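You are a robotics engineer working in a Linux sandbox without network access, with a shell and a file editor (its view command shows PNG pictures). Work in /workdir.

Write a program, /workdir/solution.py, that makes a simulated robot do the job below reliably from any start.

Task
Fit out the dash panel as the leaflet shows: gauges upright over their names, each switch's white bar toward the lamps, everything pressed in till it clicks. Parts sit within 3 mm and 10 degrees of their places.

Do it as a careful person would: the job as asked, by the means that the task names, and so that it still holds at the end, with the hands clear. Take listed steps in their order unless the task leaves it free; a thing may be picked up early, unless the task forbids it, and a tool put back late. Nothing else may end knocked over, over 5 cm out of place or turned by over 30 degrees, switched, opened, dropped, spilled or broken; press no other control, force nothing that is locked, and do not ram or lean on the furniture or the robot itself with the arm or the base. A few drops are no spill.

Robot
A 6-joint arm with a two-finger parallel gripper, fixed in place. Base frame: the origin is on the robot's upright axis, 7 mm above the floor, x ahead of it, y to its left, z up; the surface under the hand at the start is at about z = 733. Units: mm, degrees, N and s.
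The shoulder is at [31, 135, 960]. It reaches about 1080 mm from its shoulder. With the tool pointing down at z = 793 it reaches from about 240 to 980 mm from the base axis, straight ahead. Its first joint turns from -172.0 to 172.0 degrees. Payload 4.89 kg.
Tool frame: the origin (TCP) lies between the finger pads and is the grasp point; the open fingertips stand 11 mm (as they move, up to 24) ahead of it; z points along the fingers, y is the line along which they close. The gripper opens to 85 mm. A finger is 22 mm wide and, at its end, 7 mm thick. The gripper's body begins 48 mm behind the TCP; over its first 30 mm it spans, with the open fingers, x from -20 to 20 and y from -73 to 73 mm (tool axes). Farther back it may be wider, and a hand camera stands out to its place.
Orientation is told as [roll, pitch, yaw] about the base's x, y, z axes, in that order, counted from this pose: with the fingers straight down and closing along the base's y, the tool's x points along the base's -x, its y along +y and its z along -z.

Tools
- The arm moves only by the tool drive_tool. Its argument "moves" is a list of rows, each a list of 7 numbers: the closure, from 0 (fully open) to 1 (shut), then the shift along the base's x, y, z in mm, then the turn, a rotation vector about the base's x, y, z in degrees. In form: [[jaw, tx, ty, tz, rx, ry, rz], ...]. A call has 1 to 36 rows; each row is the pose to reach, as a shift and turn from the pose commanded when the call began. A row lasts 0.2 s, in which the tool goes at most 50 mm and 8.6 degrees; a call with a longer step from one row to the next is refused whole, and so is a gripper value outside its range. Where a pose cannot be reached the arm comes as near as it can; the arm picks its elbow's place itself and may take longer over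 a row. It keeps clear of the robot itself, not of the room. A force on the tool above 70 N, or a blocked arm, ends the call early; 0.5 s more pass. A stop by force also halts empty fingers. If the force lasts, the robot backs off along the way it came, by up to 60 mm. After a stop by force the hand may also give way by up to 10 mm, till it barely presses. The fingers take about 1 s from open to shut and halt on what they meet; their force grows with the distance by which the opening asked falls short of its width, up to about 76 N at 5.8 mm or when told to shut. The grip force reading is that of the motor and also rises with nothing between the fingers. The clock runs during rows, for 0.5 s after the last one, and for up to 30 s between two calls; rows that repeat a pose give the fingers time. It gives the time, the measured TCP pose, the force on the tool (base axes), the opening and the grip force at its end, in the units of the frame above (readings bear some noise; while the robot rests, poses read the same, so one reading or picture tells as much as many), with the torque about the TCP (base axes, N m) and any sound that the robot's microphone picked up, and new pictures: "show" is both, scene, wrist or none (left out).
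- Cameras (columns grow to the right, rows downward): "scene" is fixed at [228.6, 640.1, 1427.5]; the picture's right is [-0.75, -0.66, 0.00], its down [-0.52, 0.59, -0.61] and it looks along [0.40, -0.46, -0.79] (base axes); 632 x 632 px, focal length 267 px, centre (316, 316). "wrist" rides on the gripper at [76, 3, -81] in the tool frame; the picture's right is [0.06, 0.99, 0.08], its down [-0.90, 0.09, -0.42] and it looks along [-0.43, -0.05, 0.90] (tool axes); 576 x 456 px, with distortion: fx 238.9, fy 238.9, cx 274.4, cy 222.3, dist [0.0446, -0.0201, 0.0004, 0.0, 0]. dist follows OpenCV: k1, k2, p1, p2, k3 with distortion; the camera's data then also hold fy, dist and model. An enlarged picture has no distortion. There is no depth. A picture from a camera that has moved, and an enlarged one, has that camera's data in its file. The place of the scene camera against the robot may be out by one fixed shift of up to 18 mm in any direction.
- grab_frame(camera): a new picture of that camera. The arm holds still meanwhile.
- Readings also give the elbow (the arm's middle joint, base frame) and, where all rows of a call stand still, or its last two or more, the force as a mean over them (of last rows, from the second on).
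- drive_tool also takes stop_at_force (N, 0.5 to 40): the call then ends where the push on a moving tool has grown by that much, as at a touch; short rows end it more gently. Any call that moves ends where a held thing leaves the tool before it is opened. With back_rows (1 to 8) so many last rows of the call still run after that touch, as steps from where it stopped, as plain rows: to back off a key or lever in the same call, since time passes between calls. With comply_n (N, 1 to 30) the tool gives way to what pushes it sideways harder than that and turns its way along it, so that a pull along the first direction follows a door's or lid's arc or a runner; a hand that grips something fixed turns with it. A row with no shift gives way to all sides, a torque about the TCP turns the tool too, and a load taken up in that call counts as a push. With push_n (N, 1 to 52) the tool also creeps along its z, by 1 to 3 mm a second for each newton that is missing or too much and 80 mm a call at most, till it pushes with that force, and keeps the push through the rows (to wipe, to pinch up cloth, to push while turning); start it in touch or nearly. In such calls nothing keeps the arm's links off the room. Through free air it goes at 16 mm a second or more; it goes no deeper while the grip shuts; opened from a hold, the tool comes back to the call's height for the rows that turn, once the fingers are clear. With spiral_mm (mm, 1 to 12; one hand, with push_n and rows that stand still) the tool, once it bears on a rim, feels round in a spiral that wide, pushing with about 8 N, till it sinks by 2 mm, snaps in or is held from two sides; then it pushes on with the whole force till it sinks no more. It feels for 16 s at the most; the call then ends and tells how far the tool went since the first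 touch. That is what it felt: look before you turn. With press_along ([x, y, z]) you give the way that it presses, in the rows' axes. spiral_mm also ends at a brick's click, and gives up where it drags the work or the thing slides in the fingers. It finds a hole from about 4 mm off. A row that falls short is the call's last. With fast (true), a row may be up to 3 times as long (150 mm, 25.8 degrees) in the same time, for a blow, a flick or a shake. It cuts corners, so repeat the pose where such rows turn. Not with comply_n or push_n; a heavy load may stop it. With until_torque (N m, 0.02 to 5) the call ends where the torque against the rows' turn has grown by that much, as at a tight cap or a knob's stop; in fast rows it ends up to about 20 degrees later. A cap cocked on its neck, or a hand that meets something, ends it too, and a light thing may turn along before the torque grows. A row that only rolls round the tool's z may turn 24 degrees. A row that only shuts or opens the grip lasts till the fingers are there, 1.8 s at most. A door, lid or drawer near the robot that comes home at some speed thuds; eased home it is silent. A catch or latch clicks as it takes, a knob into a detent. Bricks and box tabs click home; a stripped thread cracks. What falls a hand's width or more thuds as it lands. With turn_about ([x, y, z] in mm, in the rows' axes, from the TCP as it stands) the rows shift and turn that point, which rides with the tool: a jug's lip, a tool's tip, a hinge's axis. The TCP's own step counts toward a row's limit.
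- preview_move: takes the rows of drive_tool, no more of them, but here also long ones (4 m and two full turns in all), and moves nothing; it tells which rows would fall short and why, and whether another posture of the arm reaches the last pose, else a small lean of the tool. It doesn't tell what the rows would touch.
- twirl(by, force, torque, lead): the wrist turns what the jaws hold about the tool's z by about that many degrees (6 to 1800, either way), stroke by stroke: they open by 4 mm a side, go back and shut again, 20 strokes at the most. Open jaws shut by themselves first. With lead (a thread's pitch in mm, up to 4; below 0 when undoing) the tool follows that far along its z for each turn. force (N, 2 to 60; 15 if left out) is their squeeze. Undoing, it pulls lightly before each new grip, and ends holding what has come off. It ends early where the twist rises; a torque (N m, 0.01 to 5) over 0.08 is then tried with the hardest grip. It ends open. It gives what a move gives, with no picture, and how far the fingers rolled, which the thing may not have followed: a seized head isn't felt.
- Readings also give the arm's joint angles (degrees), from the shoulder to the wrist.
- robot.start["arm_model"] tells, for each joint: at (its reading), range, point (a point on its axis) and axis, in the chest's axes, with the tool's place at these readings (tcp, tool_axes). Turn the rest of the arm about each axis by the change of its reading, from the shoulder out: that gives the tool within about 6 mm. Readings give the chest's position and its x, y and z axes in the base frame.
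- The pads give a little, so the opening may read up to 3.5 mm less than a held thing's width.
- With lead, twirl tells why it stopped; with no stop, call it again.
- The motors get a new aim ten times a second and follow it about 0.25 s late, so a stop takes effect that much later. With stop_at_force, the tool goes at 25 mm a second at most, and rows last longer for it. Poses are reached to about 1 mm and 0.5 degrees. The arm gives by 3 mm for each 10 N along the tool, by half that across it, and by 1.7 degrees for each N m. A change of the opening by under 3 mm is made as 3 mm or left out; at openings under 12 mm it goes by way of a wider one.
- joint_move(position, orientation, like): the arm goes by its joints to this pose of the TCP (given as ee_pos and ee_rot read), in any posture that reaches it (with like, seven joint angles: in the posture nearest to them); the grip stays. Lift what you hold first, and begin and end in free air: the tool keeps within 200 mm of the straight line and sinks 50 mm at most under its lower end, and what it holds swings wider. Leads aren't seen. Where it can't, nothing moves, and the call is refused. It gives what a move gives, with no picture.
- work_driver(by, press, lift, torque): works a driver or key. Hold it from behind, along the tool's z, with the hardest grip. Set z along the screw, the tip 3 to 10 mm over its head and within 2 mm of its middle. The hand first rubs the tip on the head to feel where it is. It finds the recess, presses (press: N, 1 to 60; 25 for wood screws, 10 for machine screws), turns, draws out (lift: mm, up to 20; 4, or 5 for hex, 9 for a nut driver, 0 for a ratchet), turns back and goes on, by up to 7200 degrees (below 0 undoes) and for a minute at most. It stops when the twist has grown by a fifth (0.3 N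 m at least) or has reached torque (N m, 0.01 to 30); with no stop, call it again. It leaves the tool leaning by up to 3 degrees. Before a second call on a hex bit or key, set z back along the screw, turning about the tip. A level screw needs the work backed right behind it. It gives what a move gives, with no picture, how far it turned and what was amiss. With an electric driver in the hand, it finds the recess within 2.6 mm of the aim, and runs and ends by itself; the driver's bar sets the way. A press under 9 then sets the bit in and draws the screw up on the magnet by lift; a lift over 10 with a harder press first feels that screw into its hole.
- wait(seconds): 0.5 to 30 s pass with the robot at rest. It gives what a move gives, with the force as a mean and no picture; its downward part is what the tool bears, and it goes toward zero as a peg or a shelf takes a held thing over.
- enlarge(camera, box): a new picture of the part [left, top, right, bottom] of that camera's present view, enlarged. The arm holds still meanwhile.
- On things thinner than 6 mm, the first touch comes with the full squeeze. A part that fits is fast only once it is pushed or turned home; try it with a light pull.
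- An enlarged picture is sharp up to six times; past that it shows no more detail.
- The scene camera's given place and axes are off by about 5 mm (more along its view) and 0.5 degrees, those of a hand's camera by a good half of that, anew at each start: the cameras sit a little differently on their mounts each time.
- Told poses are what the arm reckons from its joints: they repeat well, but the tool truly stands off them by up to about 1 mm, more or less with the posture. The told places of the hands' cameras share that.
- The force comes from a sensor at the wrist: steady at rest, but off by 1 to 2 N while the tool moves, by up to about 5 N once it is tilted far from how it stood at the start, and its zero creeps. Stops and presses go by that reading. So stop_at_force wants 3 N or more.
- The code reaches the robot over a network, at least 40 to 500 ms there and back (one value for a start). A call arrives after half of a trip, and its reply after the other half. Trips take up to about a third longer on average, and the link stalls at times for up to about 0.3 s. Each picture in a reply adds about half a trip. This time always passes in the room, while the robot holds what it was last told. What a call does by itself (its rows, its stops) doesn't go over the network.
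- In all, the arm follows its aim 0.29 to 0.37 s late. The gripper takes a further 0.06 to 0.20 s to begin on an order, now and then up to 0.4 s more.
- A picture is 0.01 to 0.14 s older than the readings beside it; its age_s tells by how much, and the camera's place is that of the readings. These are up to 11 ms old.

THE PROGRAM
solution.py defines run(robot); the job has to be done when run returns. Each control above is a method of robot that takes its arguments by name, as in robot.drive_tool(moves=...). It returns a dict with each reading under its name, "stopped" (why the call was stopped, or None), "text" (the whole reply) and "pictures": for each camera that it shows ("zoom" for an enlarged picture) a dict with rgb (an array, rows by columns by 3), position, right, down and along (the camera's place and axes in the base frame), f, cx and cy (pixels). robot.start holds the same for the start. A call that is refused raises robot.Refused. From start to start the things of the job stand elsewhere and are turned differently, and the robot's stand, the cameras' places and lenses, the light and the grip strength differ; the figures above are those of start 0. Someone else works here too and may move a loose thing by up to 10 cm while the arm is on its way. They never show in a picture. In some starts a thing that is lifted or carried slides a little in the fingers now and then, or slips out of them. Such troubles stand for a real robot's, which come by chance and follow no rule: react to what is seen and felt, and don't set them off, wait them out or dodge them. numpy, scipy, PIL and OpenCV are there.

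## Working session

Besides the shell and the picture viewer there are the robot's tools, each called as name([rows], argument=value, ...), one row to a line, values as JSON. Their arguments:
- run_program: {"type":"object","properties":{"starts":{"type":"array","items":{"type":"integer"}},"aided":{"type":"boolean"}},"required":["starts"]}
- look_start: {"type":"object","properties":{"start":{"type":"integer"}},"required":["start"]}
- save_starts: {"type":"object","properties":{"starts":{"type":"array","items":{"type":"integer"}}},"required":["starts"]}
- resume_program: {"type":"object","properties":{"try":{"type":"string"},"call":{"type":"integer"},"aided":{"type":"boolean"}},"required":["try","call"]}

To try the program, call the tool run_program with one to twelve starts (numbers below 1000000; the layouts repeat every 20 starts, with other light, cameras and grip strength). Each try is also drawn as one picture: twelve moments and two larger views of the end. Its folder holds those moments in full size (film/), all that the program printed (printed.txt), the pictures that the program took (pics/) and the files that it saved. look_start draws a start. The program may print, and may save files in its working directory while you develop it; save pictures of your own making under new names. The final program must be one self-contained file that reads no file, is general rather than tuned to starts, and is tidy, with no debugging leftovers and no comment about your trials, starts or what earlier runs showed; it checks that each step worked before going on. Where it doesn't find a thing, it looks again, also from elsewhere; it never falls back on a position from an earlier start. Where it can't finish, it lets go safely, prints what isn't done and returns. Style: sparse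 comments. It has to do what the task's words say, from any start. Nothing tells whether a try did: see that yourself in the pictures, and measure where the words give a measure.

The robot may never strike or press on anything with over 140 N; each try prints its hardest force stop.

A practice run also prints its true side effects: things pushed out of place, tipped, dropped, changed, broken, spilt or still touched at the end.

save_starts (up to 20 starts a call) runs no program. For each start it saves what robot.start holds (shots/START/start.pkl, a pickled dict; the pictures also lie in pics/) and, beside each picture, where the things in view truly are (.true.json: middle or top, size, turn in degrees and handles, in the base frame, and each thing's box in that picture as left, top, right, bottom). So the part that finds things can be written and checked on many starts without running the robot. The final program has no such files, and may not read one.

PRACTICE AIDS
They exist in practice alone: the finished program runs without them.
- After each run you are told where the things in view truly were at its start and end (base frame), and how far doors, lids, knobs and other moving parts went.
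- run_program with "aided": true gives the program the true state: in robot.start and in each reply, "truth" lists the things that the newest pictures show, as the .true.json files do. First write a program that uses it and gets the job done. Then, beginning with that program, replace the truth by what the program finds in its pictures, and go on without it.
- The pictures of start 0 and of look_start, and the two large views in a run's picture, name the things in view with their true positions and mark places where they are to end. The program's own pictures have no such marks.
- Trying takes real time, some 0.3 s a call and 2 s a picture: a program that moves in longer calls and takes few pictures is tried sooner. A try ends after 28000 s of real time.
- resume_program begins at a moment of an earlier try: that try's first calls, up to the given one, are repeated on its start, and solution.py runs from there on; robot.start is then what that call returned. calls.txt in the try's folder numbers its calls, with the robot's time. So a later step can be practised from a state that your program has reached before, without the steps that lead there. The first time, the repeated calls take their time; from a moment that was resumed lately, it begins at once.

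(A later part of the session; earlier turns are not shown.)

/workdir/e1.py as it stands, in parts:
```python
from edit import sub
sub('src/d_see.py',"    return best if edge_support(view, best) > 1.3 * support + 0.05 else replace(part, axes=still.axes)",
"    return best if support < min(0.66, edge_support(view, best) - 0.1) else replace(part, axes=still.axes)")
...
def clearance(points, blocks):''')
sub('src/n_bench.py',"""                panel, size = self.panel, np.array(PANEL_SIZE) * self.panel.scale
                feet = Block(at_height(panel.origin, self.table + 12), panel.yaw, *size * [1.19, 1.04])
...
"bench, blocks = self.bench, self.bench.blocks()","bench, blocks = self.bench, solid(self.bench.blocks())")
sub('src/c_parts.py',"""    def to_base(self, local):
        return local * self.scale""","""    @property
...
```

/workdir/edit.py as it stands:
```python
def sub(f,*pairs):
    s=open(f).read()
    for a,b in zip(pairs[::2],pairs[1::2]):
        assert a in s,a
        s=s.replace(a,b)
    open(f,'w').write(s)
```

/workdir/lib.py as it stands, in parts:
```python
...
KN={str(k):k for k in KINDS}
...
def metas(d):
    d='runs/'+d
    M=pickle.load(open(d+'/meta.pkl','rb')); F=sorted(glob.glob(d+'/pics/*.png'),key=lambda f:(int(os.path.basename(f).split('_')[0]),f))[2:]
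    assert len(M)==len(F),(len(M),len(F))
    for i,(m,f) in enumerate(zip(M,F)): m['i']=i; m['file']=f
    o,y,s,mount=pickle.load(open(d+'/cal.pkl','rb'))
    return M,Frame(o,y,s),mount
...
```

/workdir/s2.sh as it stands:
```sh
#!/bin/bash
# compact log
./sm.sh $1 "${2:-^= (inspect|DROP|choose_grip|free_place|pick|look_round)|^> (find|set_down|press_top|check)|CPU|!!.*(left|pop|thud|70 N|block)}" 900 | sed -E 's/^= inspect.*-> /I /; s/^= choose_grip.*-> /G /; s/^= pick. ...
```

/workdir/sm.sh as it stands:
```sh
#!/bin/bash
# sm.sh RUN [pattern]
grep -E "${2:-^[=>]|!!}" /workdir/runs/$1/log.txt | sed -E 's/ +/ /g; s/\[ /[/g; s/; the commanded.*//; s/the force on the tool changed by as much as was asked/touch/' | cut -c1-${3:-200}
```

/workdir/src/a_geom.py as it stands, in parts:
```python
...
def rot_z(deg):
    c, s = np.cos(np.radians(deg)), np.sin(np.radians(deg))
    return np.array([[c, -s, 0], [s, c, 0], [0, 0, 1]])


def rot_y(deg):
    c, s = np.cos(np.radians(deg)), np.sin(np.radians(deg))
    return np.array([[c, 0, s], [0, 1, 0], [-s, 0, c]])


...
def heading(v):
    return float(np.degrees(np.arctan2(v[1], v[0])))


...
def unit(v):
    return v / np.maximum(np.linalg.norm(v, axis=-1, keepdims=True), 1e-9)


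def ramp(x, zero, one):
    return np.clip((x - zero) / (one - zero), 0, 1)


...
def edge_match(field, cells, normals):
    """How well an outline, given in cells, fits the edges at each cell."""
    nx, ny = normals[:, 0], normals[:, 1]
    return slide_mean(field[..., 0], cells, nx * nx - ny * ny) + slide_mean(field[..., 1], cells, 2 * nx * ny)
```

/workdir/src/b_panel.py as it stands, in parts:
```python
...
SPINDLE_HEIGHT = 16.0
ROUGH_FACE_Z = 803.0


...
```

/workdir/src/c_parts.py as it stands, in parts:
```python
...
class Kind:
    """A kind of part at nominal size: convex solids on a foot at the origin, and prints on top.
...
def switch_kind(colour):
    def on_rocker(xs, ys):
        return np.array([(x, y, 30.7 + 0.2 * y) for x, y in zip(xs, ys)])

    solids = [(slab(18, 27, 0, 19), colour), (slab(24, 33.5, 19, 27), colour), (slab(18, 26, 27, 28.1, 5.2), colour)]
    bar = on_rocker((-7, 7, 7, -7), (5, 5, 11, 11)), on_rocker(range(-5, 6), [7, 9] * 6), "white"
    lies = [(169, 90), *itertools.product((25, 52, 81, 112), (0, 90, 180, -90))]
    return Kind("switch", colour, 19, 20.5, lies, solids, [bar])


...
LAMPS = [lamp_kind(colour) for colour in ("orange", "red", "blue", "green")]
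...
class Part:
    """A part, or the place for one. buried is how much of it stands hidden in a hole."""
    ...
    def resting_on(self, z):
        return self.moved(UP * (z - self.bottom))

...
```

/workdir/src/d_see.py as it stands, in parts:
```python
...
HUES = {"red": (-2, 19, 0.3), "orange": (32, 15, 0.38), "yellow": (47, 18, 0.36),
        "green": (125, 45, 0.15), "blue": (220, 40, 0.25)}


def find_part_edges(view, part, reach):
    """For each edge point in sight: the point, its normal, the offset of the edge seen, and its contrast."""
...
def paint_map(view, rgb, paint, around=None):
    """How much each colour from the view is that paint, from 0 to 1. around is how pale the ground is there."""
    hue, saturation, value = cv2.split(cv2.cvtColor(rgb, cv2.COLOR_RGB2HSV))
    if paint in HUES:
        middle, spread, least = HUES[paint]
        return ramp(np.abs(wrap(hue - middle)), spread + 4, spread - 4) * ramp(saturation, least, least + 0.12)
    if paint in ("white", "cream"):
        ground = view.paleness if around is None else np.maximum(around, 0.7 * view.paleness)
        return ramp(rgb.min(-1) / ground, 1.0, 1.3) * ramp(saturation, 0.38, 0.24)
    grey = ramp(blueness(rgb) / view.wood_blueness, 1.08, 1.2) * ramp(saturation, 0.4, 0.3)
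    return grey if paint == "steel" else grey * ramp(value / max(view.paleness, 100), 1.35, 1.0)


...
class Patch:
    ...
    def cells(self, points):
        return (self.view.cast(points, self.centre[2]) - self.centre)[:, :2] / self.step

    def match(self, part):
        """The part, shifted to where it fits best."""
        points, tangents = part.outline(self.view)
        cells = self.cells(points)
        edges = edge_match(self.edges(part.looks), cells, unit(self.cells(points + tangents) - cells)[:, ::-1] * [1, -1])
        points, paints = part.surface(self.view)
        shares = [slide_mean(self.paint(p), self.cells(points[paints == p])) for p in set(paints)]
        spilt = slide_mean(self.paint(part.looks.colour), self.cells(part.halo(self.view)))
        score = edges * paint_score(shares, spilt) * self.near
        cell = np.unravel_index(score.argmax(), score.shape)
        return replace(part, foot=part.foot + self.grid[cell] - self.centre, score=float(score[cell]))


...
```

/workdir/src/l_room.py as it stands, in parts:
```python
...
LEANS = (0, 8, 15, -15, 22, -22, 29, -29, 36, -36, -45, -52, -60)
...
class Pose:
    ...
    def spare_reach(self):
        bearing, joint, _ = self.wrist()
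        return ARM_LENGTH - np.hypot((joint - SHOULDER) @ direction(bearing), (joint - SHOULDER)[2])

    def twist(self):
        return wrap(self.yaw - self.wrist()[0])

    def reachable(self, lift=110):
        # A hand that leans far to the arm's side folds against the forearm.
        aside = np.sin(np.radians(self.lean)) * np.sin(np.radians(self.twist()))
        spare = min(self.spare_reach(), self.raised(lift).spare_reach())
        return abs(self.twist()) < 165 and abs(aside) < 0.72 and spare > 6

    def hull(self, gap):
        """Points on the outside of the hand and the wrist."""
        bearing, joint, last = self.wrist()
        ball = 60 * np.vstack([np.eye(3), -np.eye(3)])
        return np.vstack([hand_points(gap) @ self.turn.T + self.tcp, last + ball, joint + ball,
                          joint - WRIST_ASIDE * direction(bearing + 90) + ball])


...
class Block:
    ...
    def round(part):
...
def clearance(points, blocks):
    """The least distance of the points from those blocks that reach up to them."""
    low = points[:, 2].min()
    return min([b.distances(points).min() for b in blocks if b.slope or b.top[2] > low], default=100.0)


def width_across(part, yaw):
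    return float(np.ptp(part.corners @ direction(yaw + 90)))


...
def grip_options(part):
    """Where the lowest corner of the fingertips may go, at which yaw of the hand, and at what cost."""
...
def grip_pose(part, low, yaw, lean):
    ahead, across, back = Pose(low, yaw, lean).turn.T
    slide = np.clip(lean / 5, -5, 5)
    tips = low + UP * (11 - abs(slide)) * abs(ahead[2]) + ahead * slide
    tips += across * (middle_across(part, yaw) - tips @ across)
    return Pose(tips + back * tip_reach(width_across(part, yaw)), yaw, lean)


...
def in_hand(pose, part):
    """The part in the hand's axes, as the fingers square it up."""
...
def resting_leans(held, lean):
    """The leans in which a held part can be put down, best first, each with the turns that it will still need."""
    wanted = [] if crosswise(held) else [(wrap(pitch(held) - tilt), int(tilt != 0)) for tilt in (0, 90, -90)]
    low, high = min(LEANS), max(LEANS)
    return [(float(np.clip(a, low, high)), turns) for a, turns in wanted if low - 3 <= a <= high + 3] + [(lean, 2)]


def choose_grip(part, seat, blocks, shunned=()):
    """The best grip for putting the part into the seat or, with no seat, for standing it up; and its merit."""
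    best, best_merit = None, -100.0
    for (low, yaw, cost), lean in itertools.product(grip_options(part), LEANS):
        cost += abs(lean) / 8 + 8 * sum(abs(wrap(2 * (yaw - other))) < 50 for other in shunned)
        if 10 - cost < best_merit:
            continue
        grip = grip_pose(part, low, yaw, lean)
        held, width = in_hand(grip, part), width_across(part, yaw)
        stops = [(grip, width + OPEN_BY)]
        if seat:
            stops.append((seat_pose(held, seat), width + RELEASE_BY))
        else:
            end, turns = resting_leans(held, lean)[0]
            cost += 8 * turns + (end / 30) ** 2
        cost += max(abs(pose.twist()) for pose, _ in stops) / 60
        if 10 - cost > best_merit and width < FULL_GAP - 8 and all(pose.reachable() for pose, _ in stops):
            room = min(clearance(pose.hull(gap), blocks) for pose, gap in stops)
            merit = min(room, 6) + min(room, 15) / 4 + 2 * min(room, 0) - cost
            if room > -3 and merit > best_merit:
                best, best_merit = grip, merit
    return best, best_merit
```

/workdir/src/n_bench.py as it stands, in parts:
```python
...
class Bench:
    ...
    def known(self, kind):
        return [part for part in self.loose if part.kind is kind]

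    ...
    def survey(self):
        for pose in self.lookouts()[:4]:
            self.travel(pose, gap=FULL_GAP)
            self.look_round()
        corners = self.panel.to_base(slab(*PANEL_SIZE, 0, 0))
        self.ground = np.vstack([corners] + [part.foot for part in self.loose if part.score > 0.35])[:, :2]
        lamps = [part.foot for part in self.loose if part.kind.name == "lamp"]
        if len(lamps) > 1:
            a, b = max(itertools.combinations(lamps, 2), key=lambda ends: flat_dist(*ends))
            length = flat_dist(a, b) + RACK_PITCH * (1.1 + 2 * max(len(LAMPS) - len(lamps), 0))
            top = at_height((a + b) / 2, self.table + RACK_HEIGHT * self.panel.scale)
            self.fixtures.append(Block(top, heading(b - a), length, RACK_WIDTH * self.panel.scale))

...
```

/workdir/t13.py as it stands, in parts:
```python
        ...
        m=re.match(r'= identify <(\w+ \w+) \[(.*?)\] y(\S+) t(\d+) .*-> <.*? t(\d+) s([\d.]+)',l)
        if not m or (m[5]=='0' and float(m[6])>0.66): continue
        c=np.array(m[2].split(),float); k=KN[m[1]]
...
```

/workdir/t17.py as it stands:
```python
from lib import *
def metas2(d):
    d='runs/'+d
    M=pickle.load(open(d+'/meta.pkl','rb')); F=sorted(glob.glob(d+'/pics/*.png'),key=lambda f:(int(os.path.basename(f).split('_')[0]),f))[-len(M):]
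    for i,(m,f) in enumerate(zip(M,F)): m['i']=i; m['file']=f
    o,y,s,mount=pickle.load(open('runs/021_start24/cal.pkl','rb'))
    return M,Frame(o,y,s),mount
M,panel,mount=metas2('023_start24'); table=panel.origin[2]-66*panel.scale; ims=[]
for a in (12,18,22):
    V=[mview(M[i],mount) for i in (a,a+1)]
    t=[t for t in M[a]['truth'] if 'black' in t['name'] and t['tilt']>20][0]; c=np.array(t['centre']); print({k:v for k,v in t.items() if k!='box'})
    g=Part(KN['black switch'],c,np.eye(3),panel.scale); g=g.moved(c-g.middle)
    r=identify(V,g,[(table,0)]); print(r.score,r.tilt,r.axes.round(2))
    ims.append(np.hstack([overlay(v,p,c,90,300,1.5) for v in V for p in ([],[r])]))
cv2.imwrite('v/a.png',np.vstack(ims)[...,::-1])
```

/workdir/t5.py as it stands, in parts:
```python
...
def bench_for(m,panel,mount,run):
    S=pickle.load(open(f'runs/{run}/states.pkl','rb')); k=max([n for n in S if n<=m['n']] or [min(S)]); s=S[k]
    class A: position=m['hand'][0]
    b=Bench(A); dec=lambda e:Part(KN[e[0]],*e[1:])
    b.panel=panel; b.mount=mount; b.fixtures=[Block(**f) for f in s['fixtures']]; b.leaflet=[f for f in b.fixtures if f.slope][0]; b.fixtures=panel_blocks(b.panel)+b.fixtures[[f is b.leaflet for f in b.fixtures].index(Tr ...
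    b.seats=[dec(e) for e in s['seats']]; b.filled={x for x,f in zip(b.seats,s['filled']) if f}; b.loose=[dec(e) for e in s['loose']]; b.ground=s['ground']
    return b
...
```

View /workdir/v/a.png

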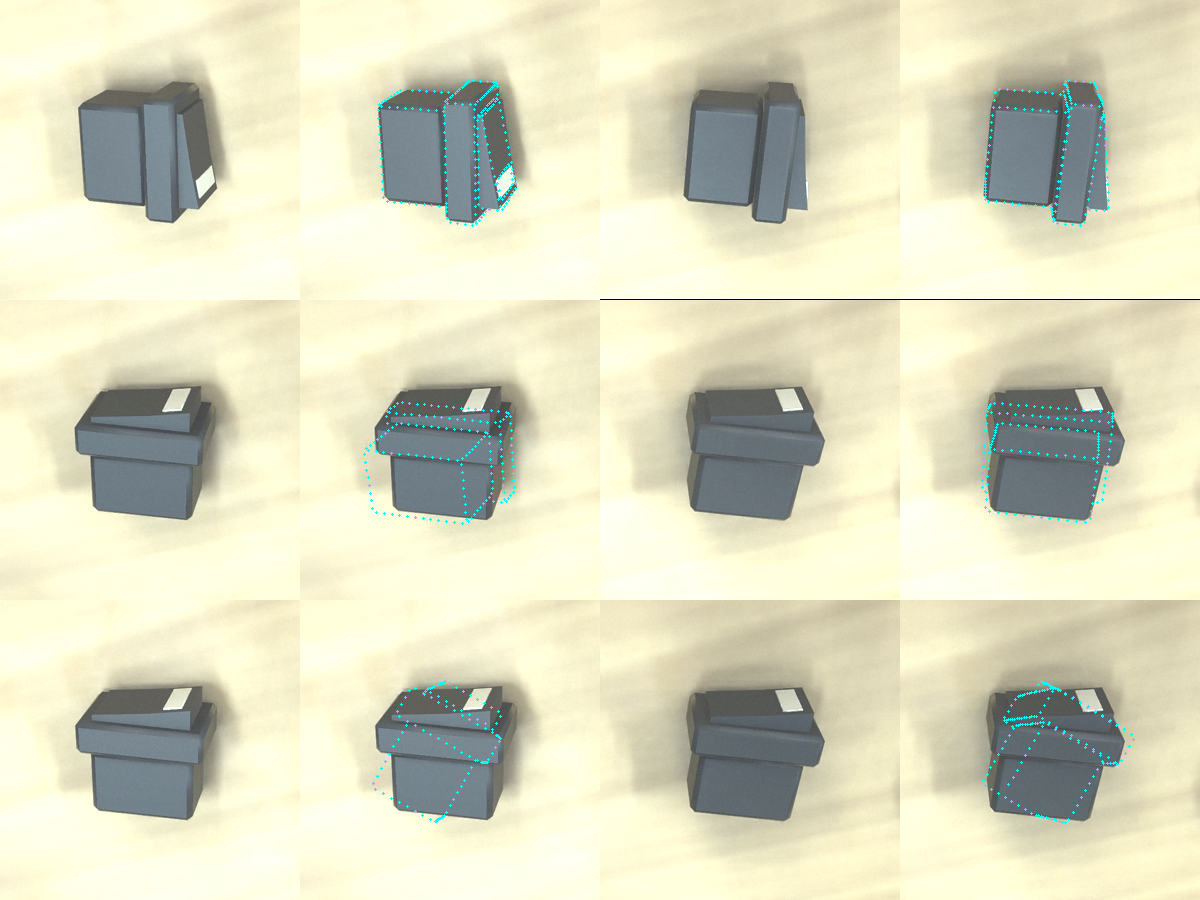

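```bash
cd /workdir && rm -rf src_old && cp -r src src_old && python - <<'E'
from edit import sub
sub('src/c_parts.py','''    bar = on_rocker((-7, 7, 7, -7), (5, 5, 11, 11)), on_rocker(range(-5, 6), [7, 9] * 6), "white"
''','''    bar = on_rocker((-7, 7, 7, -7), (5, 5, 11, 11)), on_rocker(range(-5, 6), [7, 9] * 6)
''','''    return Kind("switch", colour, 19, 20.5, lies, solids, [bar])
''','''    kind = Kind("switch", colour, 19, 20.5, lies, solids, [(*bar, "white")])
    kind.fallen = Kind("switch", colour, 19, 20.5, lies, solids, [(*bar, "shaded white")])
    return kind
''')
sub('src/d_see.py','''    if paint in ("white", "cream"):
''','''    if paint in PALES:
''','''ramp(rgb.min(-1) / ground, 1.0, 1.3)''','''ramp(rgb.min(-1) / ground - PALES[paint], 0, 0.3)''',
'''"blue": (220, 40, 0.25)}
''','''"blue": (220, 40, 0.25)}
# The least brightness of each pale paint against the ground.
PALES = {"white": 1.0, "cream": 1.0, "shaded white": 0.65}
''')
sub('src/n_bench.py','''        lamps = [part.foot for part in self.loose if part.kind.name == "lamp"]
''','''        lamps = [max(self.known(kind), key=lambda p: p.score).foot for kind in LAMPS if self.known(kind)]
''')
E
python t17.py; R="016_start11 016_start12 017_start13 017_start14"; sed -i 's/if not m or (m\[5\]/if not m or os.environ.get("K","") not in m[1] or (m[5]/' t13.py; (K=switch python t13.py /workdir/src_old $R > v/k_old.txt &  K=switch python t13.py /workdir/src $R > v/k_new.txt; wait); paste v/k_old.txt <(cut -d' ' -f5- v/k_new.txt)
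```

```text
{'name': 'black rocker switch', 'centre': [634.0, -199.0, 754.0], 'size': [26.0, 37.0, 36.0], 'yaw': -107.0, 'tilt': 82, 'foot_top_z': [738.0, 769.0]}
0.8271462335815456 84.87127397244672 [[ 0.    0.95  0.31]
 [-0.1  -0.31  0.95]
 [ 1.   -0.03  0.09]]
{'name': 'black rocker switch', 'centre': [637.0, -198.0, 754.0], 'size': [26.0, 37.0, 36.0], 'yaw': -20.0, 'tilt': 82, 'foot_top_z': [738.0, 769.0]}
0.7913254912387533 83.46220313542335 [[ 0.11  0.34 -0.93]
 [-0.04  0.94  0.34]
 [ 0.99  0.    0.11]]
{'name': 'black rocker switch', 'centre': [637.0, -198.0, 754.0], 'size': [26.0, 37.0, 36.0], 'yaw': -20.0, 'tilt': 82, 'foot_top_z': [738.0, 769.0]}
0.7677263665993858 83.43601006520265 [[ 0.11  0.35 -0.93]
 [-0.05  0.94  0.34]
 [ 0.99  0.01  0.11]]
11 715 black switch s0.75 t0  true t0 e1	s0.75 t0  true t0 e1
11 720 black switch s0.79 t0  true t0 e0	s0.79 t0  true t0 e0
11 725 black switch s0.70 t0  true t0 e1	s0.70 t0  true t0 e1
11 730 black switch s0.86 t84  true t82 e1	s0.86 t84  true t82 e1
11 735 black switch s0.70 t0  true t0 e1	s0.70 t0  true t0 e1
11 754 black switch s0.79 t0  true t0 e1	s0.79 t0  true t0 e1
11 759 black switch s0.76 t0  true t0 e1	s0.76 t0  true t0 e1
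11 764 black switch s0.80 t170  true t171 e1	s0.80 t170  true t171 e1
11 769 black switch s0.84 t78  true t80 e1	s0.84 t78  true t80 e1
11 779 black switch s0.83 t83  true t82 e1	s0.83 t83  true t82 e1
12 329 black switch s0.82 t83  true t82 e1	s0.89 t83  true t82 e1
12 344 red switch s0.90 t81  true t82 e1	s0.90 t81  true t82 e1
12 359 black switch s0.65 t81  true t82 e1	s0.65 t81  true t82 e1
12 369 black switch s0.14 t0  FALSE	s0.20 t26  FALSE
12 373 black switch s0.80 t169  true t171 e1	s0.80 t169  true t171 e1
12 378 black switch s0.71 t80  true t80 e1	s0.84 t80  true t80 e1
13 224 black switch s0.91 t83  true t82 e1	s0.91 t83  true t82 e1
14 380 black switch s0.34 t80  true t82 e2	s0.35 t80  true t82 e1
14 383 black switch s0.86 t81  true t82 e1	s0.85 t81  true t82 e1
14 388 black switch s0.73 t83  true t82 e1	s0.85 t83  true t82 e1
14 398 black switch s0.19 t51  FALSE	s0.19 t51  FALSE
14 402 black switch s0.14 t86  FALSE	s0.17 t54  FALSE
14 404 black switch s0.20 t167  FALSE	s0.20 t167  FALSE
14 412 black switch s0.07 t80  FALSE	s0.06 t24  FALSE
14 415 black switch s0.13 t118  FALSE	s0.13 t118  FALSE
14 417 black switch s0.10 t0  FALSE	s0.17 t31  FALSE
14 420 black switch s0.08 t111  FALSE	s0.09 t87  FALSE
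14 520 black switch s0.21 t0 taken FALSE	s0.21 t0 taken FALSE
14 595 black switch s0.00 t113  FALSE	s0.00 t113  FALSE
```

```bash
cd /workdir && rm -rf src_old; cat p.py drop.py; awk 'length>120{print FILENAME": "FNR}' src/*.py
```

```text
SEED=0;PDROP=dict(gauge=1,lamp=1,switch=0.6,knob=1);WHERE=(0.2,0.75)

_hook0=_hook
def _hook(R):
    _hook0(R)
    rng=np.random.default_rng(int(abs(R.start['ee_pos'][0])*1000+R.start['pictures']['scene']['rgb'].sum())%100000+SEED)
    carry=Job.carry; done=set(); ins=Job.insert
    def insert(j,seat):
        if seat not in done and rng.random()<PDROP.get(seat.kind.name,0):
            done.add(seat)
            run_in = (SPINDLE_HEIGHT + KNOB.sunk if seat.kind is KNOB else seat.kind.sunk) * seat.scale
            path=path_through([j.arm.pose]+j.bench.low_route(j.held,seat_pose(j.held, seat).raised(run_in + 10)),30)
            k=min(32,int(rng.uniform(*WHERE)*len(path)))
            a=j.arm; here,turn=a.position,a.turn
            rows=[[1.0 if i<k-2 else 1-(a.gap+8)/85,*map(float,np.r_[p.tcp - here, Rotation.from_matrix(p.turn @ turn.T).as_rotvec(degrees=True)])] for i,p in enumerate(path[:k+1])]
            a.reply=a.listen(R.drive_tool(moves=rows+rows[-1:]*3)); a.drive(np.zeros((6,6)),0,show='scene')
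            R.log('= DROP',k,len(path),j.bench.panel.to_local(a.position).round(),_fmt(in_room(a.pose,j.held),R))
            j.holding(); return
        done.add(seat)
        ins(j,seat)
    Job.insert=insert
src/d_see.py: 109
```

```bash
cd /workdir && python - <<'E'
from edit import sub
sub('src/d_see.py','''        edges = edge_match(self.edges(part.looks), cells, unit(self.cells(points + tangents) - cells)[:, ::-1] * [1, -1])
''','''        normals = unit(self.cells(points + tangents) - cells)[:, ::-1] * [1, -1]
        edges = edge_match(self.edges(part.looks), cells, normals)
''')
sub('src/b_panel.py','''ROUGH_FACE_Z = 803.0
''','''# Only for the first look: the height is then measured in pictures and by touch.
ROUGH_FACE_Z = 803.0
''')
E
echo 'SEED=1;PDROP=dict(gauge=0.35,lamp=0.35,switch=0.35,knob=0.35);WHERE=(0.15,0.98)' > p.py; ./mk.sh p.py drop.py
```

```text
1728 solution.py
```

run_program(starts=[47,48,49,50], aided=true)

```text
start 47: the program ran to its end; ended at 4355 s after 1829 calls; force stops 0; side effects: none; picture: runs/025_start47/film.png
truly, at the start (base frame, mm): fuel gauge middle [687.0, 465.0, 769.0], turned -82.0 degrees; oil gauge middle [916.0, 424.0, 775.0], turned -155.0 degrees; water gauge middle [750.0, 536.0, 773.0], turned -97.0 degrees; volts gauge middle [824.0, 482.0, 771.0], turned -91.0 degrees; green warning lamp middle [804.0, -175.0, 775.0], turned -3.0 degrees; red warning lamp middle [841.0, -75.0, 775.0], turned -1.0 degrees; blue warning lamp middle [785.0, -224.0, 775.0], turned 71.0 degrees; orange warning lamp middle [823.0, -125.0, 775.0], turned -69.0 degrees; black rocker switch middle [698.0, -28.0, 765.0], turned -72.0 degrees; black rocker switch middle [687.0, -105.0, 765.0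], turned -106.0 degrees; red rocker switch middle [573.0, -106.0, 765.0], turned -14.0 degrees; black rocker switch middle [705.0, -165.0, 765.0], turned -53.0 degrees; black rocker switch middle [627.0, -162.0, 765.0], turned -99.0 degrees; cream knob middle [553.0, 507.0, 759.0], turned -100.0 degrees; cream knob middle [573.0, 428.0, 759.0], turned -87.0 degrees
truly, at the end (base frame, mm): fuel gauge middle [792.0, 325.0, 807.0], turned -91.0 degrees; oil gauge middle [791.0, 242.0, 801.0], turned -89.0 degrees; water gauge middle [790.0, 159.0, 803.0], turned -91.0 degrees; volts gauge middle [651.0, 503.0, 777.0], turned 99.0 degrees; green warning lamp middle [719.0, 291.0, 816.0], turned -24.0 degrees; red warning lamp middle [718.0, 231.0, 816.0], turned -22.0 degrees; blue warning lamp middle [717.0, 172.0, 816.0], turned 100.0 degrees; orange warning lamp middle [716.0, 112.0, 816.0], turned -51.0 degrees; black rocker switch middle [665.0, 104.0, 815.0], turned -91.0 degrees; black rocker switch middle [667.0, 251.0, 815.0], turned -91.0 degrees; red rocker switch middle [666.0, 202.0, 815.0], turned -91.0 degrees; black rocker switch middle [665.0, 153.0, 815.0], turned -91.0 degrees; black rocker switch middle [668.0, 300.0, 815.0], turned -91.0 degrees; cream knob middle [676.0, 353.0, 832.0], turned 134.0 degrees; cream knob middle [671.0, 51.0, 832.0], turned -44.0 degrees; leaflet middle [1016.0, 76.0, 870.0], turned -88.0 degrees
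Not done: the red gauge for place 4 is not fitted.

start 48: the program ran to its end; ended at 3527 s after 1310 calls; force stops 1, the hardest at 70 N; side effects: dp fuel on the floor; dp fuel broken; picture: runs/025_start48/film.png
truly, at the start (base frame, mm): fuel gauge middle [659.0, -230.0, 760.0], turned -76.0 degrees; oil gauge middle [819.0, -328.0, 767.0], turned 169.0 degrees; water gauge middle [955.0, -412.0, 765.0], turned -171.0 degrees; volts gauge middle [889.0, -147.0, 762.0], turned -139.0 degrees; green warning lamp middle [447.0, -756.0, 767.0], turned -168.0 degrees; red warning lamp middle [374.0, -834.0, 767.0], turned 87.0 degrees; blue warning lamp middle [483.0, -717.0, 767.0], turned 105.0 degrees; orange warning lamp middle [410.0, -795.0, 767.0], turned 108.0 degrees; black rocker switch middle [401.0, -666.0, 757.0], turned -150.0 degrees; black rocker switch middle [331.0, -691.0, 757.0], turned -135.0 degrees; red rocker switch middle [279.0, -723.0, 757.0], turned -138.0 degrees; black rocker switch middle [368.0, -570.0, 757.0], turned -135.0 degrees; black rocker switch middle [299.0, -644.0, 757.0], turned -169.0 degrees; cream knob middle [778.0, -231.0, 750.0], turned -125.0 degrees; cream knob middle [708.0, -174.0, 750.0], turned -155.0 degrees
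truly, at the end (base frame, mm): oil gauge middle [666.0, -475.0, 793.0], turned -141.0 degrees; water gauge middle [601.0, -527.0, 795.0], turned -141.0 degrees; volts gauge middle [536.0, -579.0, 797.0], turned -142.0 degrees; green warning lamp middle [658.0, -387.0, 807.0], turned -130.0 degrees; red warning lamp middle [611.0, -424.0, 807.0], turned 127.0 degrees; blue warning lamp middle [564.0, -462.0, 807.0], turned -90.0 degrees; orange warning lamp middle [517.0, -499.0, 807.0], turned 125.0 degrees; black rocker switch middle [633.0, -341.0, 807.0], turned -141.0 degrees; black rocker switch middle [517.0, -434.0, 807.0], turned -142.0 degrees; red rocker switch middle [556.0, -403.0, 807.0], turned -141.0 degrees; black rocker switch middle [594.0, -372.0, 807.0], turned -141.0 degrees; black rocker switch middle [479.0, -464.0, 807.0], turned -142.0 degrees; cream knob middle [679.0, -314.0, 824.0], turned -161.0 degrees; cream knob middle [441.0, -503.0, 824.0], turned 171.0 degrees; leaflet middle [806.0, -695.0, 876.0], turned -148.0 degrees
Not done: the yellow gauge for place 1 is not fitted.

start 49: the program ran to its end; ended at 8243 s after 2766 calls; force stops 0; side effects: none; picture: runs/025_start49/film.png
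truly, at the start (base frame, mm): fuel gauge middle [828.0, 555.0, 757.0], turned -31.0 degrees; oil gauge middle [808.0, 438.0, 763.0], turned -160.0 degrees; water gauge middle [893.0, 490.0, 761.0], turned -97.0 degrees; volts gauge middle [706.0, 435.0, 759.0], turned -124.0 degrees; green warning lamp middle [834.0, -148.0, 763.0], turned 131.0 degrees; red warning lamp middle [846.0, -192.0, 763.0], turned 101.0 degrees; blue warning lamp middle [809.0, -59.0, 763.0], turned -102.0 degrees; orange warning lamp middle [821.0, -103.0, 763.0], turned 105.0 degrees; black rocker switch middle [712.0, -25.0, 754.0], turned -99.0 degrees; black rocker switch middle [708.0, -112.0, 754.0], turned -129.0 degrees; red rocker switch middle [607.0, -165.0, 754.0], turned 123.0 degrees; black rocker switch middle [696.0, 568.0, 754.0], turned -159.0 degrees; black rocker switch middle [599.0, 407.0, 754.0], turned -128.0 degrees; cream knob middle [671.0, -263.0, 748.0], turned -115.0 degrees; cream knob middle [661.0, -122.0, 748.0], turned -97.0 degrees
truly, at the end (base frame, mm): fuel gauge middle [784.0, 284.0, 790.0], turned -89.0 degrees; oil gauge middle [784.0, 212.0, 785.0], turned -91.0 degrees; water gauge middle [782.0, 140.0, 787.0], turned -91.0 degrees; volts gauge middle [781.0, 68.0, 789.0], turned -91.0 degrees; green warning lamp middle [720.0, 255.0, 798.0], turned 170.0 degrees; red warning lamp middle [720.0, 203.0, 798.0], turned 121.0 degrees; blue warning lamp middle [719.0, 151.0, 798.0], turned -72.0 degrees; orange warning lamp middle [718.0, 100.0, 798.0], turned 113.0 degrees; black rocker switch middle [712.0, -25.0, 754.0], turned -99.0 degrees; black rocker switch middle [708.0, -112.0, 754.0], turned -129.0 degrees; red rocker switch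 middle [675.0, 178.0, 797.0], turned -91.0 degrees; black rocker switch middle [679.0, 477.0, 749.0], turned -159.0 degrees; black rocker switch middle [599.0, 407.0, 754.0], turned -128.0 degrees; cream knob middle [683.0, 309.0, 812.0], turned -67.0 degrees; cream knob middle [679.0, 47.0, 812.0], turned -88.0 degrees; leaflet middle [1001.0, 88.0, 866.0], turned -93.0 degrees
Not done: the black switch for place 9 is not fitted; the black switch for place 10 is not fitted; the black switch for place 12 is not fitted; the black switch for place 13 is not fitted.

start 50: the program ran to its end; ended at 1216 s after 623 calls; force stops 0; side effects: none; picture: runs/025_start50/film.png
truly, at the start (base frame, mm): fuel gauge middle [769.0, 574.0, 759.0], turned -88.0 degrees; oil gauge middle [649.0, 585.0, 765.0], turned -107.0 degrees; water gauge middle [561.0, 401.0, 763.0], turned -76.0 degrees; volts gauge middle [836.0, 454.0, 761.0], turned -138.0 degrees; green warning lamp middle [772.0, -62.0, 765.0], turned 57.0 degrees; red warning lamp middle [779.0, -16.0, 765.0], turned 77.0 degrees; blue warning lamp middle [765.0, -109.0, 765.0], turned -175.0 degrees; orange warning lamp middle [758.0, -156.0, 765.0], turned 22.0 degrees; black rocker switch middle [551.0, 577.0, 756.0], turned -32.0 degrees; black rocker switch middle [672.0, -123.0, 756.0], turned -97.0 degrees; red rocker switch middle [704.0, -37.0, 756.0], turned 88.0 degrees; black rocker switch middle [560.0, 470.0, 756.0], turned -76.0 degrees; black rocker switch middle [552.0, -32.0, 756.0], turned -133.0 degrees; cream knob middle [535.0, 30.0, 750.0], turned -88.0 degrees; cream knob middle [684.0, -216.0, 750.0], turned -108.0 degrees; lamp block middle [768.0,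 -86.0, 749.0], turned -99.0 degrees
truly, at the end (base frame, mm): fuel gauge middle [776.0, 332.0, 793.0], turned -89.0 degrees; oil gauge middle [776.0, 259.0, 787.0], turned -89.0 degrees; water gauge middle [777.0, 185.0, 789.0], turned -90.0 degrees; volts gauge middle [777.0, 111.0, 791.0], turned -89.0 degrees; green warning lamp middle [711.0, 301.0, 801.0], turned 48.0 degrees; red warning lamp middle [711.0, 248.0, 801.0], turned 59.0 degrees; blue warning lamp middle [711.0, 195.0, 801.0], turned -97.0 degrees; orange warning lamp middle [712.0, 142.0, 801.0], turned 42.0 degrees; black rocker switch middle [666.0, 308.0, 800.0], turned -90.0 degrees; black rocker switch middle [666.0, 178.0, 800.0], turned -89.0 degrees; red rocker switch middle [666.0, 221.0, 800.0], turned -90.0 degrees; black rocker switch middle [666.0, 265.0, 800.0], turned -89.0 degrees; black rocker switch middle [666.0, 134.0, 800.0], turned -90.0 degrees; cream knob middle [672.0, 356.0, 815.0], turned -68.0 degrees; cream knob middle [673.0, 87.0, 815.0], turned -80.0 degrees; leaflet middle [973.0, 174.0, 870.0], turned -94.0 degrees
The panel is fitted out and every part clicked.
```

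```bash
cd /workdir; grep -c '= DROP' runs/025_*/log.txt; ./s2.sh 025_start47 '^= (inspect|DROP|pick|free_place|follow_slide)|^> (set_down|check)|!!.*(left|pop|thud|70 N|block)' 130 | awk '/DROP/{n++} n>=1' | uniq -c | head -60
```

```text
runs/025_start47/log.txt:4
runs/025_start48/log.txt:5
runs/025_start49/log.txt:3
runs/025_start50/log.txt:6
      1 = DROP 9 26 [-132 56. 76.] <799 341 864] y-91 t0 s0.77>
      1 I <838 494 772] y179 t178 s0.60>
      1 P True
      1 > set_down 
      1 = free_place -> Pose([682 502 783] y180 l-60)
      1 F red gauge [680 501 804] y-81 t92 -> [680 501 804] y-82 t92 s0.60 | err [-1.1 0.2 3.3] y96 t91>
      1 I <680 500 777] y-0 t85 s0.64 | err [-0.7 0.5 0.3] y61 t85>
      1 P True
      1 > set_down 
      1 = free_place -> Pose([665 515 784] y40 l-5)
      1 F red gauge [651 502 803] y-155 t90 -> [651 502 803] y-155 t90 s0.64 | err [0.4 -0.5 1.4] y132 t90>
      1 I <650 502 777] y45 t85 s0.65 | err [-0.9 0.5 0.3] y99 t85>
      1 P True
      1 > set_down 
      1 = free_place -> Pose([665 514 785] y40 l-5)
      1 F red gauge [650 503 803 ] y129 t90 -> [650 503 803 ] y129 t90 s0.65 | err [-0.7 0.2 1. ] y131 t90>
      1 I <650 502 777] y46 t86 s0.66 | err [-0.6 -0.3 0.5] y103 t85>
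      1 P True
      1 > set_down 
      1 = free_place -> Pose([665 514 785] y40 l-4)
      1 F red gauge [650 502 803] y80 t90 -> [650 502 803] y80 t90 s0.66 | err [-1.3 -0.1 0.4] y125 t89>
      1 I <650 503 777] y45 t85 s0.66 | err [-1.2 0.2 0.3] y99 t85>
      1 P True
      1 > set_down 
      1 = free_place -> Pose([665 515 784] y40 l-5)
      1 F red gauge [650 502 803] y150 t90 -> [650 502 803] y150 t90 s0.66 | err [-0.5 0.9 0.4] y132 t90>
      1 I <650 502 777] y45 t85 s0.67 | err [-0.7 0.4 0.3] y99 t85>
      1 P True
      1 > set_down 
      1 = free_place -> Pose([665 515 785] y40 l-6)
      1 F red gauge [649 503 803] y158 t90 -> [649 503 803] y158 t90 s0.67 | err [-0.4 0.7 1.1] y132 t90>
      1 I <648 502 777] y45 t85 s0.67 | err [-1.1 -0.2 0.3] y99 t85>
      1 P True
      1 > set_down 
      1 = free_place -> Pose([664 514 785] y40 l-5)
      1 F red gauge [650 502 803] y112 t90 -> [650 502 803] y112 t90 s0.67 | err [-0.6 0.4 0.4] y131 t90>
      1 I <649 502 777] y45 t85 s0.67 | err [-1.1 0.4 0.3] y99 t85>
      1 P True
      1 > set_down 
      1 = free_place -> Pose([665 514 785] y40 l-5)
      1 F red gauge [650 502 802] y99 t90 -> [649 502 802] y99 t90 s0.67 | err [-1.1 0.6 0.8] y129 t90>
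      1 I <649 501 777] y45 t85 s0.65 | err [-1.1 -0.3 0.3] y99 t85>
      1 P True
      1 > set_down 
      1 = free_place -> Pose([665 514 785] y40 l-5)
      1 F red gauge [650 502 803 ] y98 t90 -> [650 502 803 ] y97 t90 s0.65 | err [-0.3 -0.5 1. ] y129 t90>
      1 I <649 502 777] y45 t85 s0.66 | err [-1.3 0.7 0.3] y99 t85>
      1 P True
      1 > set_down 
      1 = free_place -> Pose([665 514 785] y40 l-5)
      1 F red gauge [650 502 803 ] y141 t90 -> [650 502 803 ] y142 t90 s0.66 | err [-0.9 -0.1 1. ] y132 t90>
      1 I <650 502 777] y45 t85 s0.65 | err [-0.7 0.8 0.3] y99 t85>
      1 P True
      1 > set_down 
      1 = free_place -> Pose([665 515 785] y40 l-5)
      1 F red gauge [651 502 803] y163 t90 -> [650 503 803] y164 t90 s0.65 | err [-1.2 -0. 1.3] y132 t90>
      1 I <802 -174 775] y0 t0 s0.81 | err [-1.2 0.9 0.6] y-3 t0>
      1 P True
      1 F green lamp [717 290 846] y-20 t0 -> [717 290 846] y-20 t0 s0.81 | err [-1.7 -0.3 0.6] y-24 t3>
      1 I <840 -74.5 775] y0 t0 s0.83 | err [-0.2 0.5 0.6] y-1 t0>
```

```bash
cd /workdir && grep -E '^> pick' runs/025_start47/log.txt | sed -E 's/ +/ /g' | sed -n 5,9p | cut -c1-170; grep -h '^CAL' runs/025_start47/log.txt | cut -c1-140; cat > t18.py <<'E'
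from t5 import *
run='025_start47'; M,panel,mount=metas(run)
m=[m for m in M if 'inspect' in m['who'] and 'red gauge' in m['tag']][6]
b=bench_for(m,panel,mount,run)
p=b.known(KN['red gauge'])[0]; print(p.middle,p.tilt,heading(p.axes[:,2]))
p=Part(p.kind,p.foot,rot_z(heading(p.axes[:,2]))@rot_y(85),p.scale).resting_on(b.table)
blocks=b.blocks(b.known(KN['red gauge'])[0])
print(choose_grip(p,None,blocks))
for low,yaw,cost in grip_options(p)[:4]:
    for lean in LEANS:
        g=grip_pose(p,low,yaw,lean); h=in_hand(g,p); w=width_across(p,yaw)
        print(low.round(),round(yaw),lean,cost,resting_leans(h,lean)[0],g.reachable(),round(g.twist()),round(g.spare_reach()),round(clearance(g.hull(w+13),blocks)))
E
python t18.py | head -30
```

```text
> pick <red gauge [838.7 494.3 772.2] y179 t178 s0.60> Pose([834.8 493.3 770.6] y376 l29)
> pick <red gauge [680.3 500.5 777.3] y-0 t85 s0.64 Pose([698.9 500.4 785.4] y-0 l0)
> pick <red gauge [650.1 502.5 777.3] y45 t85 s0.65 Pose([664.3 514.5 785.4] y40 l0)
> pick <red gauge [650.4 502.7 777.5] y46 t86 s0.66 Pose([664.7 514.7 785.4] y40 l0)
> pick <red gauge [650.8 503.2 777.3] y45 t85 s0.66 Pose([665.2 515.2 785.4] y40 l0)
CAL Frame(origin=array([736.75, 201.37, 817.87]), yaw=np.float64(-90.70899973086694), scale=np.float64(1.0638761707330002)) [ 1.32 -2.11 -2.
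[650.71 502.75 778.54] 90.09017899553322 40.10941084080294
(Pose(tcp=array([664.9 , 514.71, 785.39]), yaw=40.10941084080294, lean=0), np.float64(1.5657012835379138))
[665. 515. 767.] 40 0 0 (-5.0, 1) True 9 130 49
[665. 515. 767.] 40 8 0 (3.0, 1) True 10 166 40
[665. 515. 767.] 40 15 0 (10.0, 1) True 10 195 35
[665. 515. 767.] 40 -15 0 (-20.0, 1) True 9 60 70
[665. 515. 767.] 40 22 0 (17.0, 1) True 11 221 31
[665. 515. 767.] 40 -22 0 (-27.0, 1) True 8 27 73
[665. 515. 767.] 40 29 0 (24.0, 1) True 11 245 29
[665. 515. 767.] 40 -29 0 (-34.0, 1) False 8 -7 77
[665. 515. 767.] 40 36 0 (31.0, 1) True 12 266 29
[665. 515. 767.] 40 -36 0 (-41.0, 1) False 8 -40 81
[665. 515. 767.] 40 -45 0 (-50.0, 1) False 8 -81 74
[665. 515. 767.] 40 -52 0 (33.0, 0) False 7 -111 76
[665. 515. 767.] 40 -60 0 (25.0, 0) False 7 -142 78
[665. 515. 767.] 220 0 0 (5.0, 1) False -171 130 61
[665. 515. 767.] 220 8 0 (13.0, 1) False -171 93 66
[665. 515. 767.] 220 15 0 (20.0, 1) False -171 60 70
[665. 515. 767.] 220 -15 0 (-10.0, 1) False -170 195 52
[665. 515. 767.] 220 22 0 (-60.0, 0) False -172 27 73
[665. 515. 767.] 220 -22 0 (-17.0, 1) False -169 221 47
[665. 515. 767.] 220 29 0 (-56.0, 0) False -172 -7 77
[665. 515. 767.] 220 -29 0 (-24.0, 1) False -169 245 41
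[665. 515. 767.] 220 36 0 (-49.0, 0) False -172 -40 81
[665. 515. 767.] 220 -36 0 (-31.0, 1) False -168 266 36
[665. 515. 767.] 220 -45 0 (-40.0, 1) False -168 284 27
[665. 515. 767.] 220 -52 0 (-47.0, 1) False -167 292 17
[665. 515. 767.] 220 -60 0 (-55.0, 1) False -167 293 7
[665. 515. 777.] 40 0 3 (-5.0, 1) True 9 129 56
[665. 515. 777.] 40 8 3 (3.0, 1) True 10 165 46
```

```bash
cd /workdir && sed -i 's/cost += 8 \* turns + (end/cost += 16 * turns + (end/' src/l_room.py; ./s2.sh 025_start49 '^= (inspect|DROP|pick|free_place|follow_slide)|^> (check)|!!.*(left|pop|thud|70 N|block)' 130 | awk '/DROP/{n++; print} n>=3' | uniq -c | head -24
```

```text
      1 = DROP 15 16 [83. -18. 59.] <718 99.6 827] y19 t0 s0.80 | err [-0.7 -0.4 1.3] y123 t4>
      1 = DROP 9 21 [-251 -28. -4.] <715 408 769] y-125 t0 s0.73 | err [-10.9 -56.6 20.4] y-158 t82>
      2 = DROP 7 26 [283 -64. 16.] <672 -83.7 787] y174 t0 s0.84 | err [114 43.3 35.7] y32 t171>
      1 I <557 -127 752] y32 t171 s0.84 | err [-0.8 -0.7 0.6] y32 t171>
      1 P True
      1 = free_place -> Pose([720 -217 772] y20 l36)
      1 F red switch [729 -213 781] y110 t90 -> [729 -213 781] y110 t90 s0.84 | err [-0.9 -0.9 0.9] y111 t90>
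      1 I <727 -214 754] y110 t79 s0.89 | err [-0.1 -0.2 0.3] y110 t80>
      1 P True
      1 = free_place -> Pose([720 -210 779] y340 l34)
      1 F red switch [729 -213 780] y70 t0 -> [729 -213 780] y70 t0 s0.89 | err [-0.2 -0.3 1.1] y70 t1>
      1 I <729 -213 754] y70 t0 s0.75 | err [-0.4 -0.7 0.4] y70 t0>
      1 P True
      1 F red switch [674 177 825] y-91 t0 -> [674 177 825] y-91 t0 s0.75 | err [-0.2 -0.3 0.2] y-91 t0>
      1 I <710 446 749] y-160 t83 s0.87 | err [0.9 -0.9 0.8] y-159 t82>
      1 P True
      1 = free_place -> Pose([721 450 762] y20 l-7)
      1 F black switch [712 446 775 ] y170 t90 -> [712 446 775 ] y170 t90 s0.87 | err [0.3 -1.1 1. ] y-139 t88>
      1 I <710 447 749] y-161 t82 s0.88 | err [0.9 -0.7 0.7] y-160 t82>
      1 P True
      1 = free_place -> Pose([722 450 763] y20 l-8)
      1 F black switch [711 446 775] y3 t90 -> [711 446 775] y3 t90 s0.88 | err [0.2 -0.5 0.7] y-5 t90>
      1 I <709 445 749] y-161 t83 s0.89 | err [0.9 -0.1 0.8] y-160 t82>
      1 P True
```

```bash
cd /workdir && ./s2.sh 025_start48 '^= (inspect|DROP|pick|free_place|follow_slide)|^> (check)|!!.*(left|pop|thud|70 N|block)' 130 | awk '/DROP/{n++} n>=1' | uniq -c | head -12; grep -n -E '70 N|thud|DROP' runs/025_start48/log.txt | sed -E 's/ +/ /g'| cut -c1-250
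```

```text
      1 = DROP 14 21 [-181 8. 59.] <757 -344 841] y-125 t0 s0.84 | err [-797 459 813] y-146 t84>
     26 I None
      1 I <818 -327 766 ] y170 t0 s0.83 | err [-1.8 0.7 -1. ] y169 t0>
      1 P False
      1 I <876 -362 766 ] y172 t0 s0.83 | err [-1.3 0.5 -1. ] y171 t0>
      1 P True
      1 = DROP 6 19 [-202 59. 71.] <808 -373 847] y-160 t0 s0.83 | err [-43.9 -25.3 80.9] y-154 t0>
      1 I <850 -347 766 ] y-154 t0 s0.82 | err [-1.3 0.9 -1. ] y-154 t0>
      1 P True
      1 F green gauge [665 -473 846] y-141 t0 -> [665 -473 846] y-142 t0 s0.82 | err [-1.1 0.6 -0.3] y-142 t0>
      1 I <954 -411 763] y-172 t0 s0.80 | err [-1. 0.4 -1.1] y-171 t0>
      1 P True
57: # 41 92.1 insert<handle [757.1, -344.5, 871.6] [0.2, 0.3, -95.1] F [0.13, 0.15, 0.33] g 0.0 44.1 !!heard: crash, thud
59:= DROP 14 21 [-181. 8. 59.] <yellow gauge [ 757.1 -344.6 841.3] y-125 t0 s0.84 | err [-797.9 459.4 813.3] y-146 t84>
286:= DROP 6 19 [-202. 59. 71.] <green gauge [ 808.1 -373.3 847.9] y-160 t0 s0.83 | err [-43.9 -25.3 80.9] y-154 t0>
473:= DROP 7 21 [202. 41. 46.] <blue lamp [ 458.3 -625.9 828.4] y11 t0 s0.77 | err [15.3 30.1 78.4] y164 t81>
513: # 329 867.0 set_gap<pick [435.2, -656.2, 784.6] [-0.4, -14.9, 5.6] F [-1.32, 1.96, 5.14] g 0.0 44.8 !!stopped in row 1: the force on the tool passed its limit at 70 N (the readings are from after the stop); the commanded pose is now the measured
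1174:= DROP 20 26 [-27. -57. 60.] <black switch [ 585. -392. 844.8] y-143 t0 s0.73 | err [10. 10. 22.8] y-148 t82>
1392:= DROP 4 14 [-232. -25. -2.] <cream knob [ 776.7 -282.7 787. ] y-19 t0 s0.81 | err [ 47.7 -38.7 37. ] y-40 t180>
```

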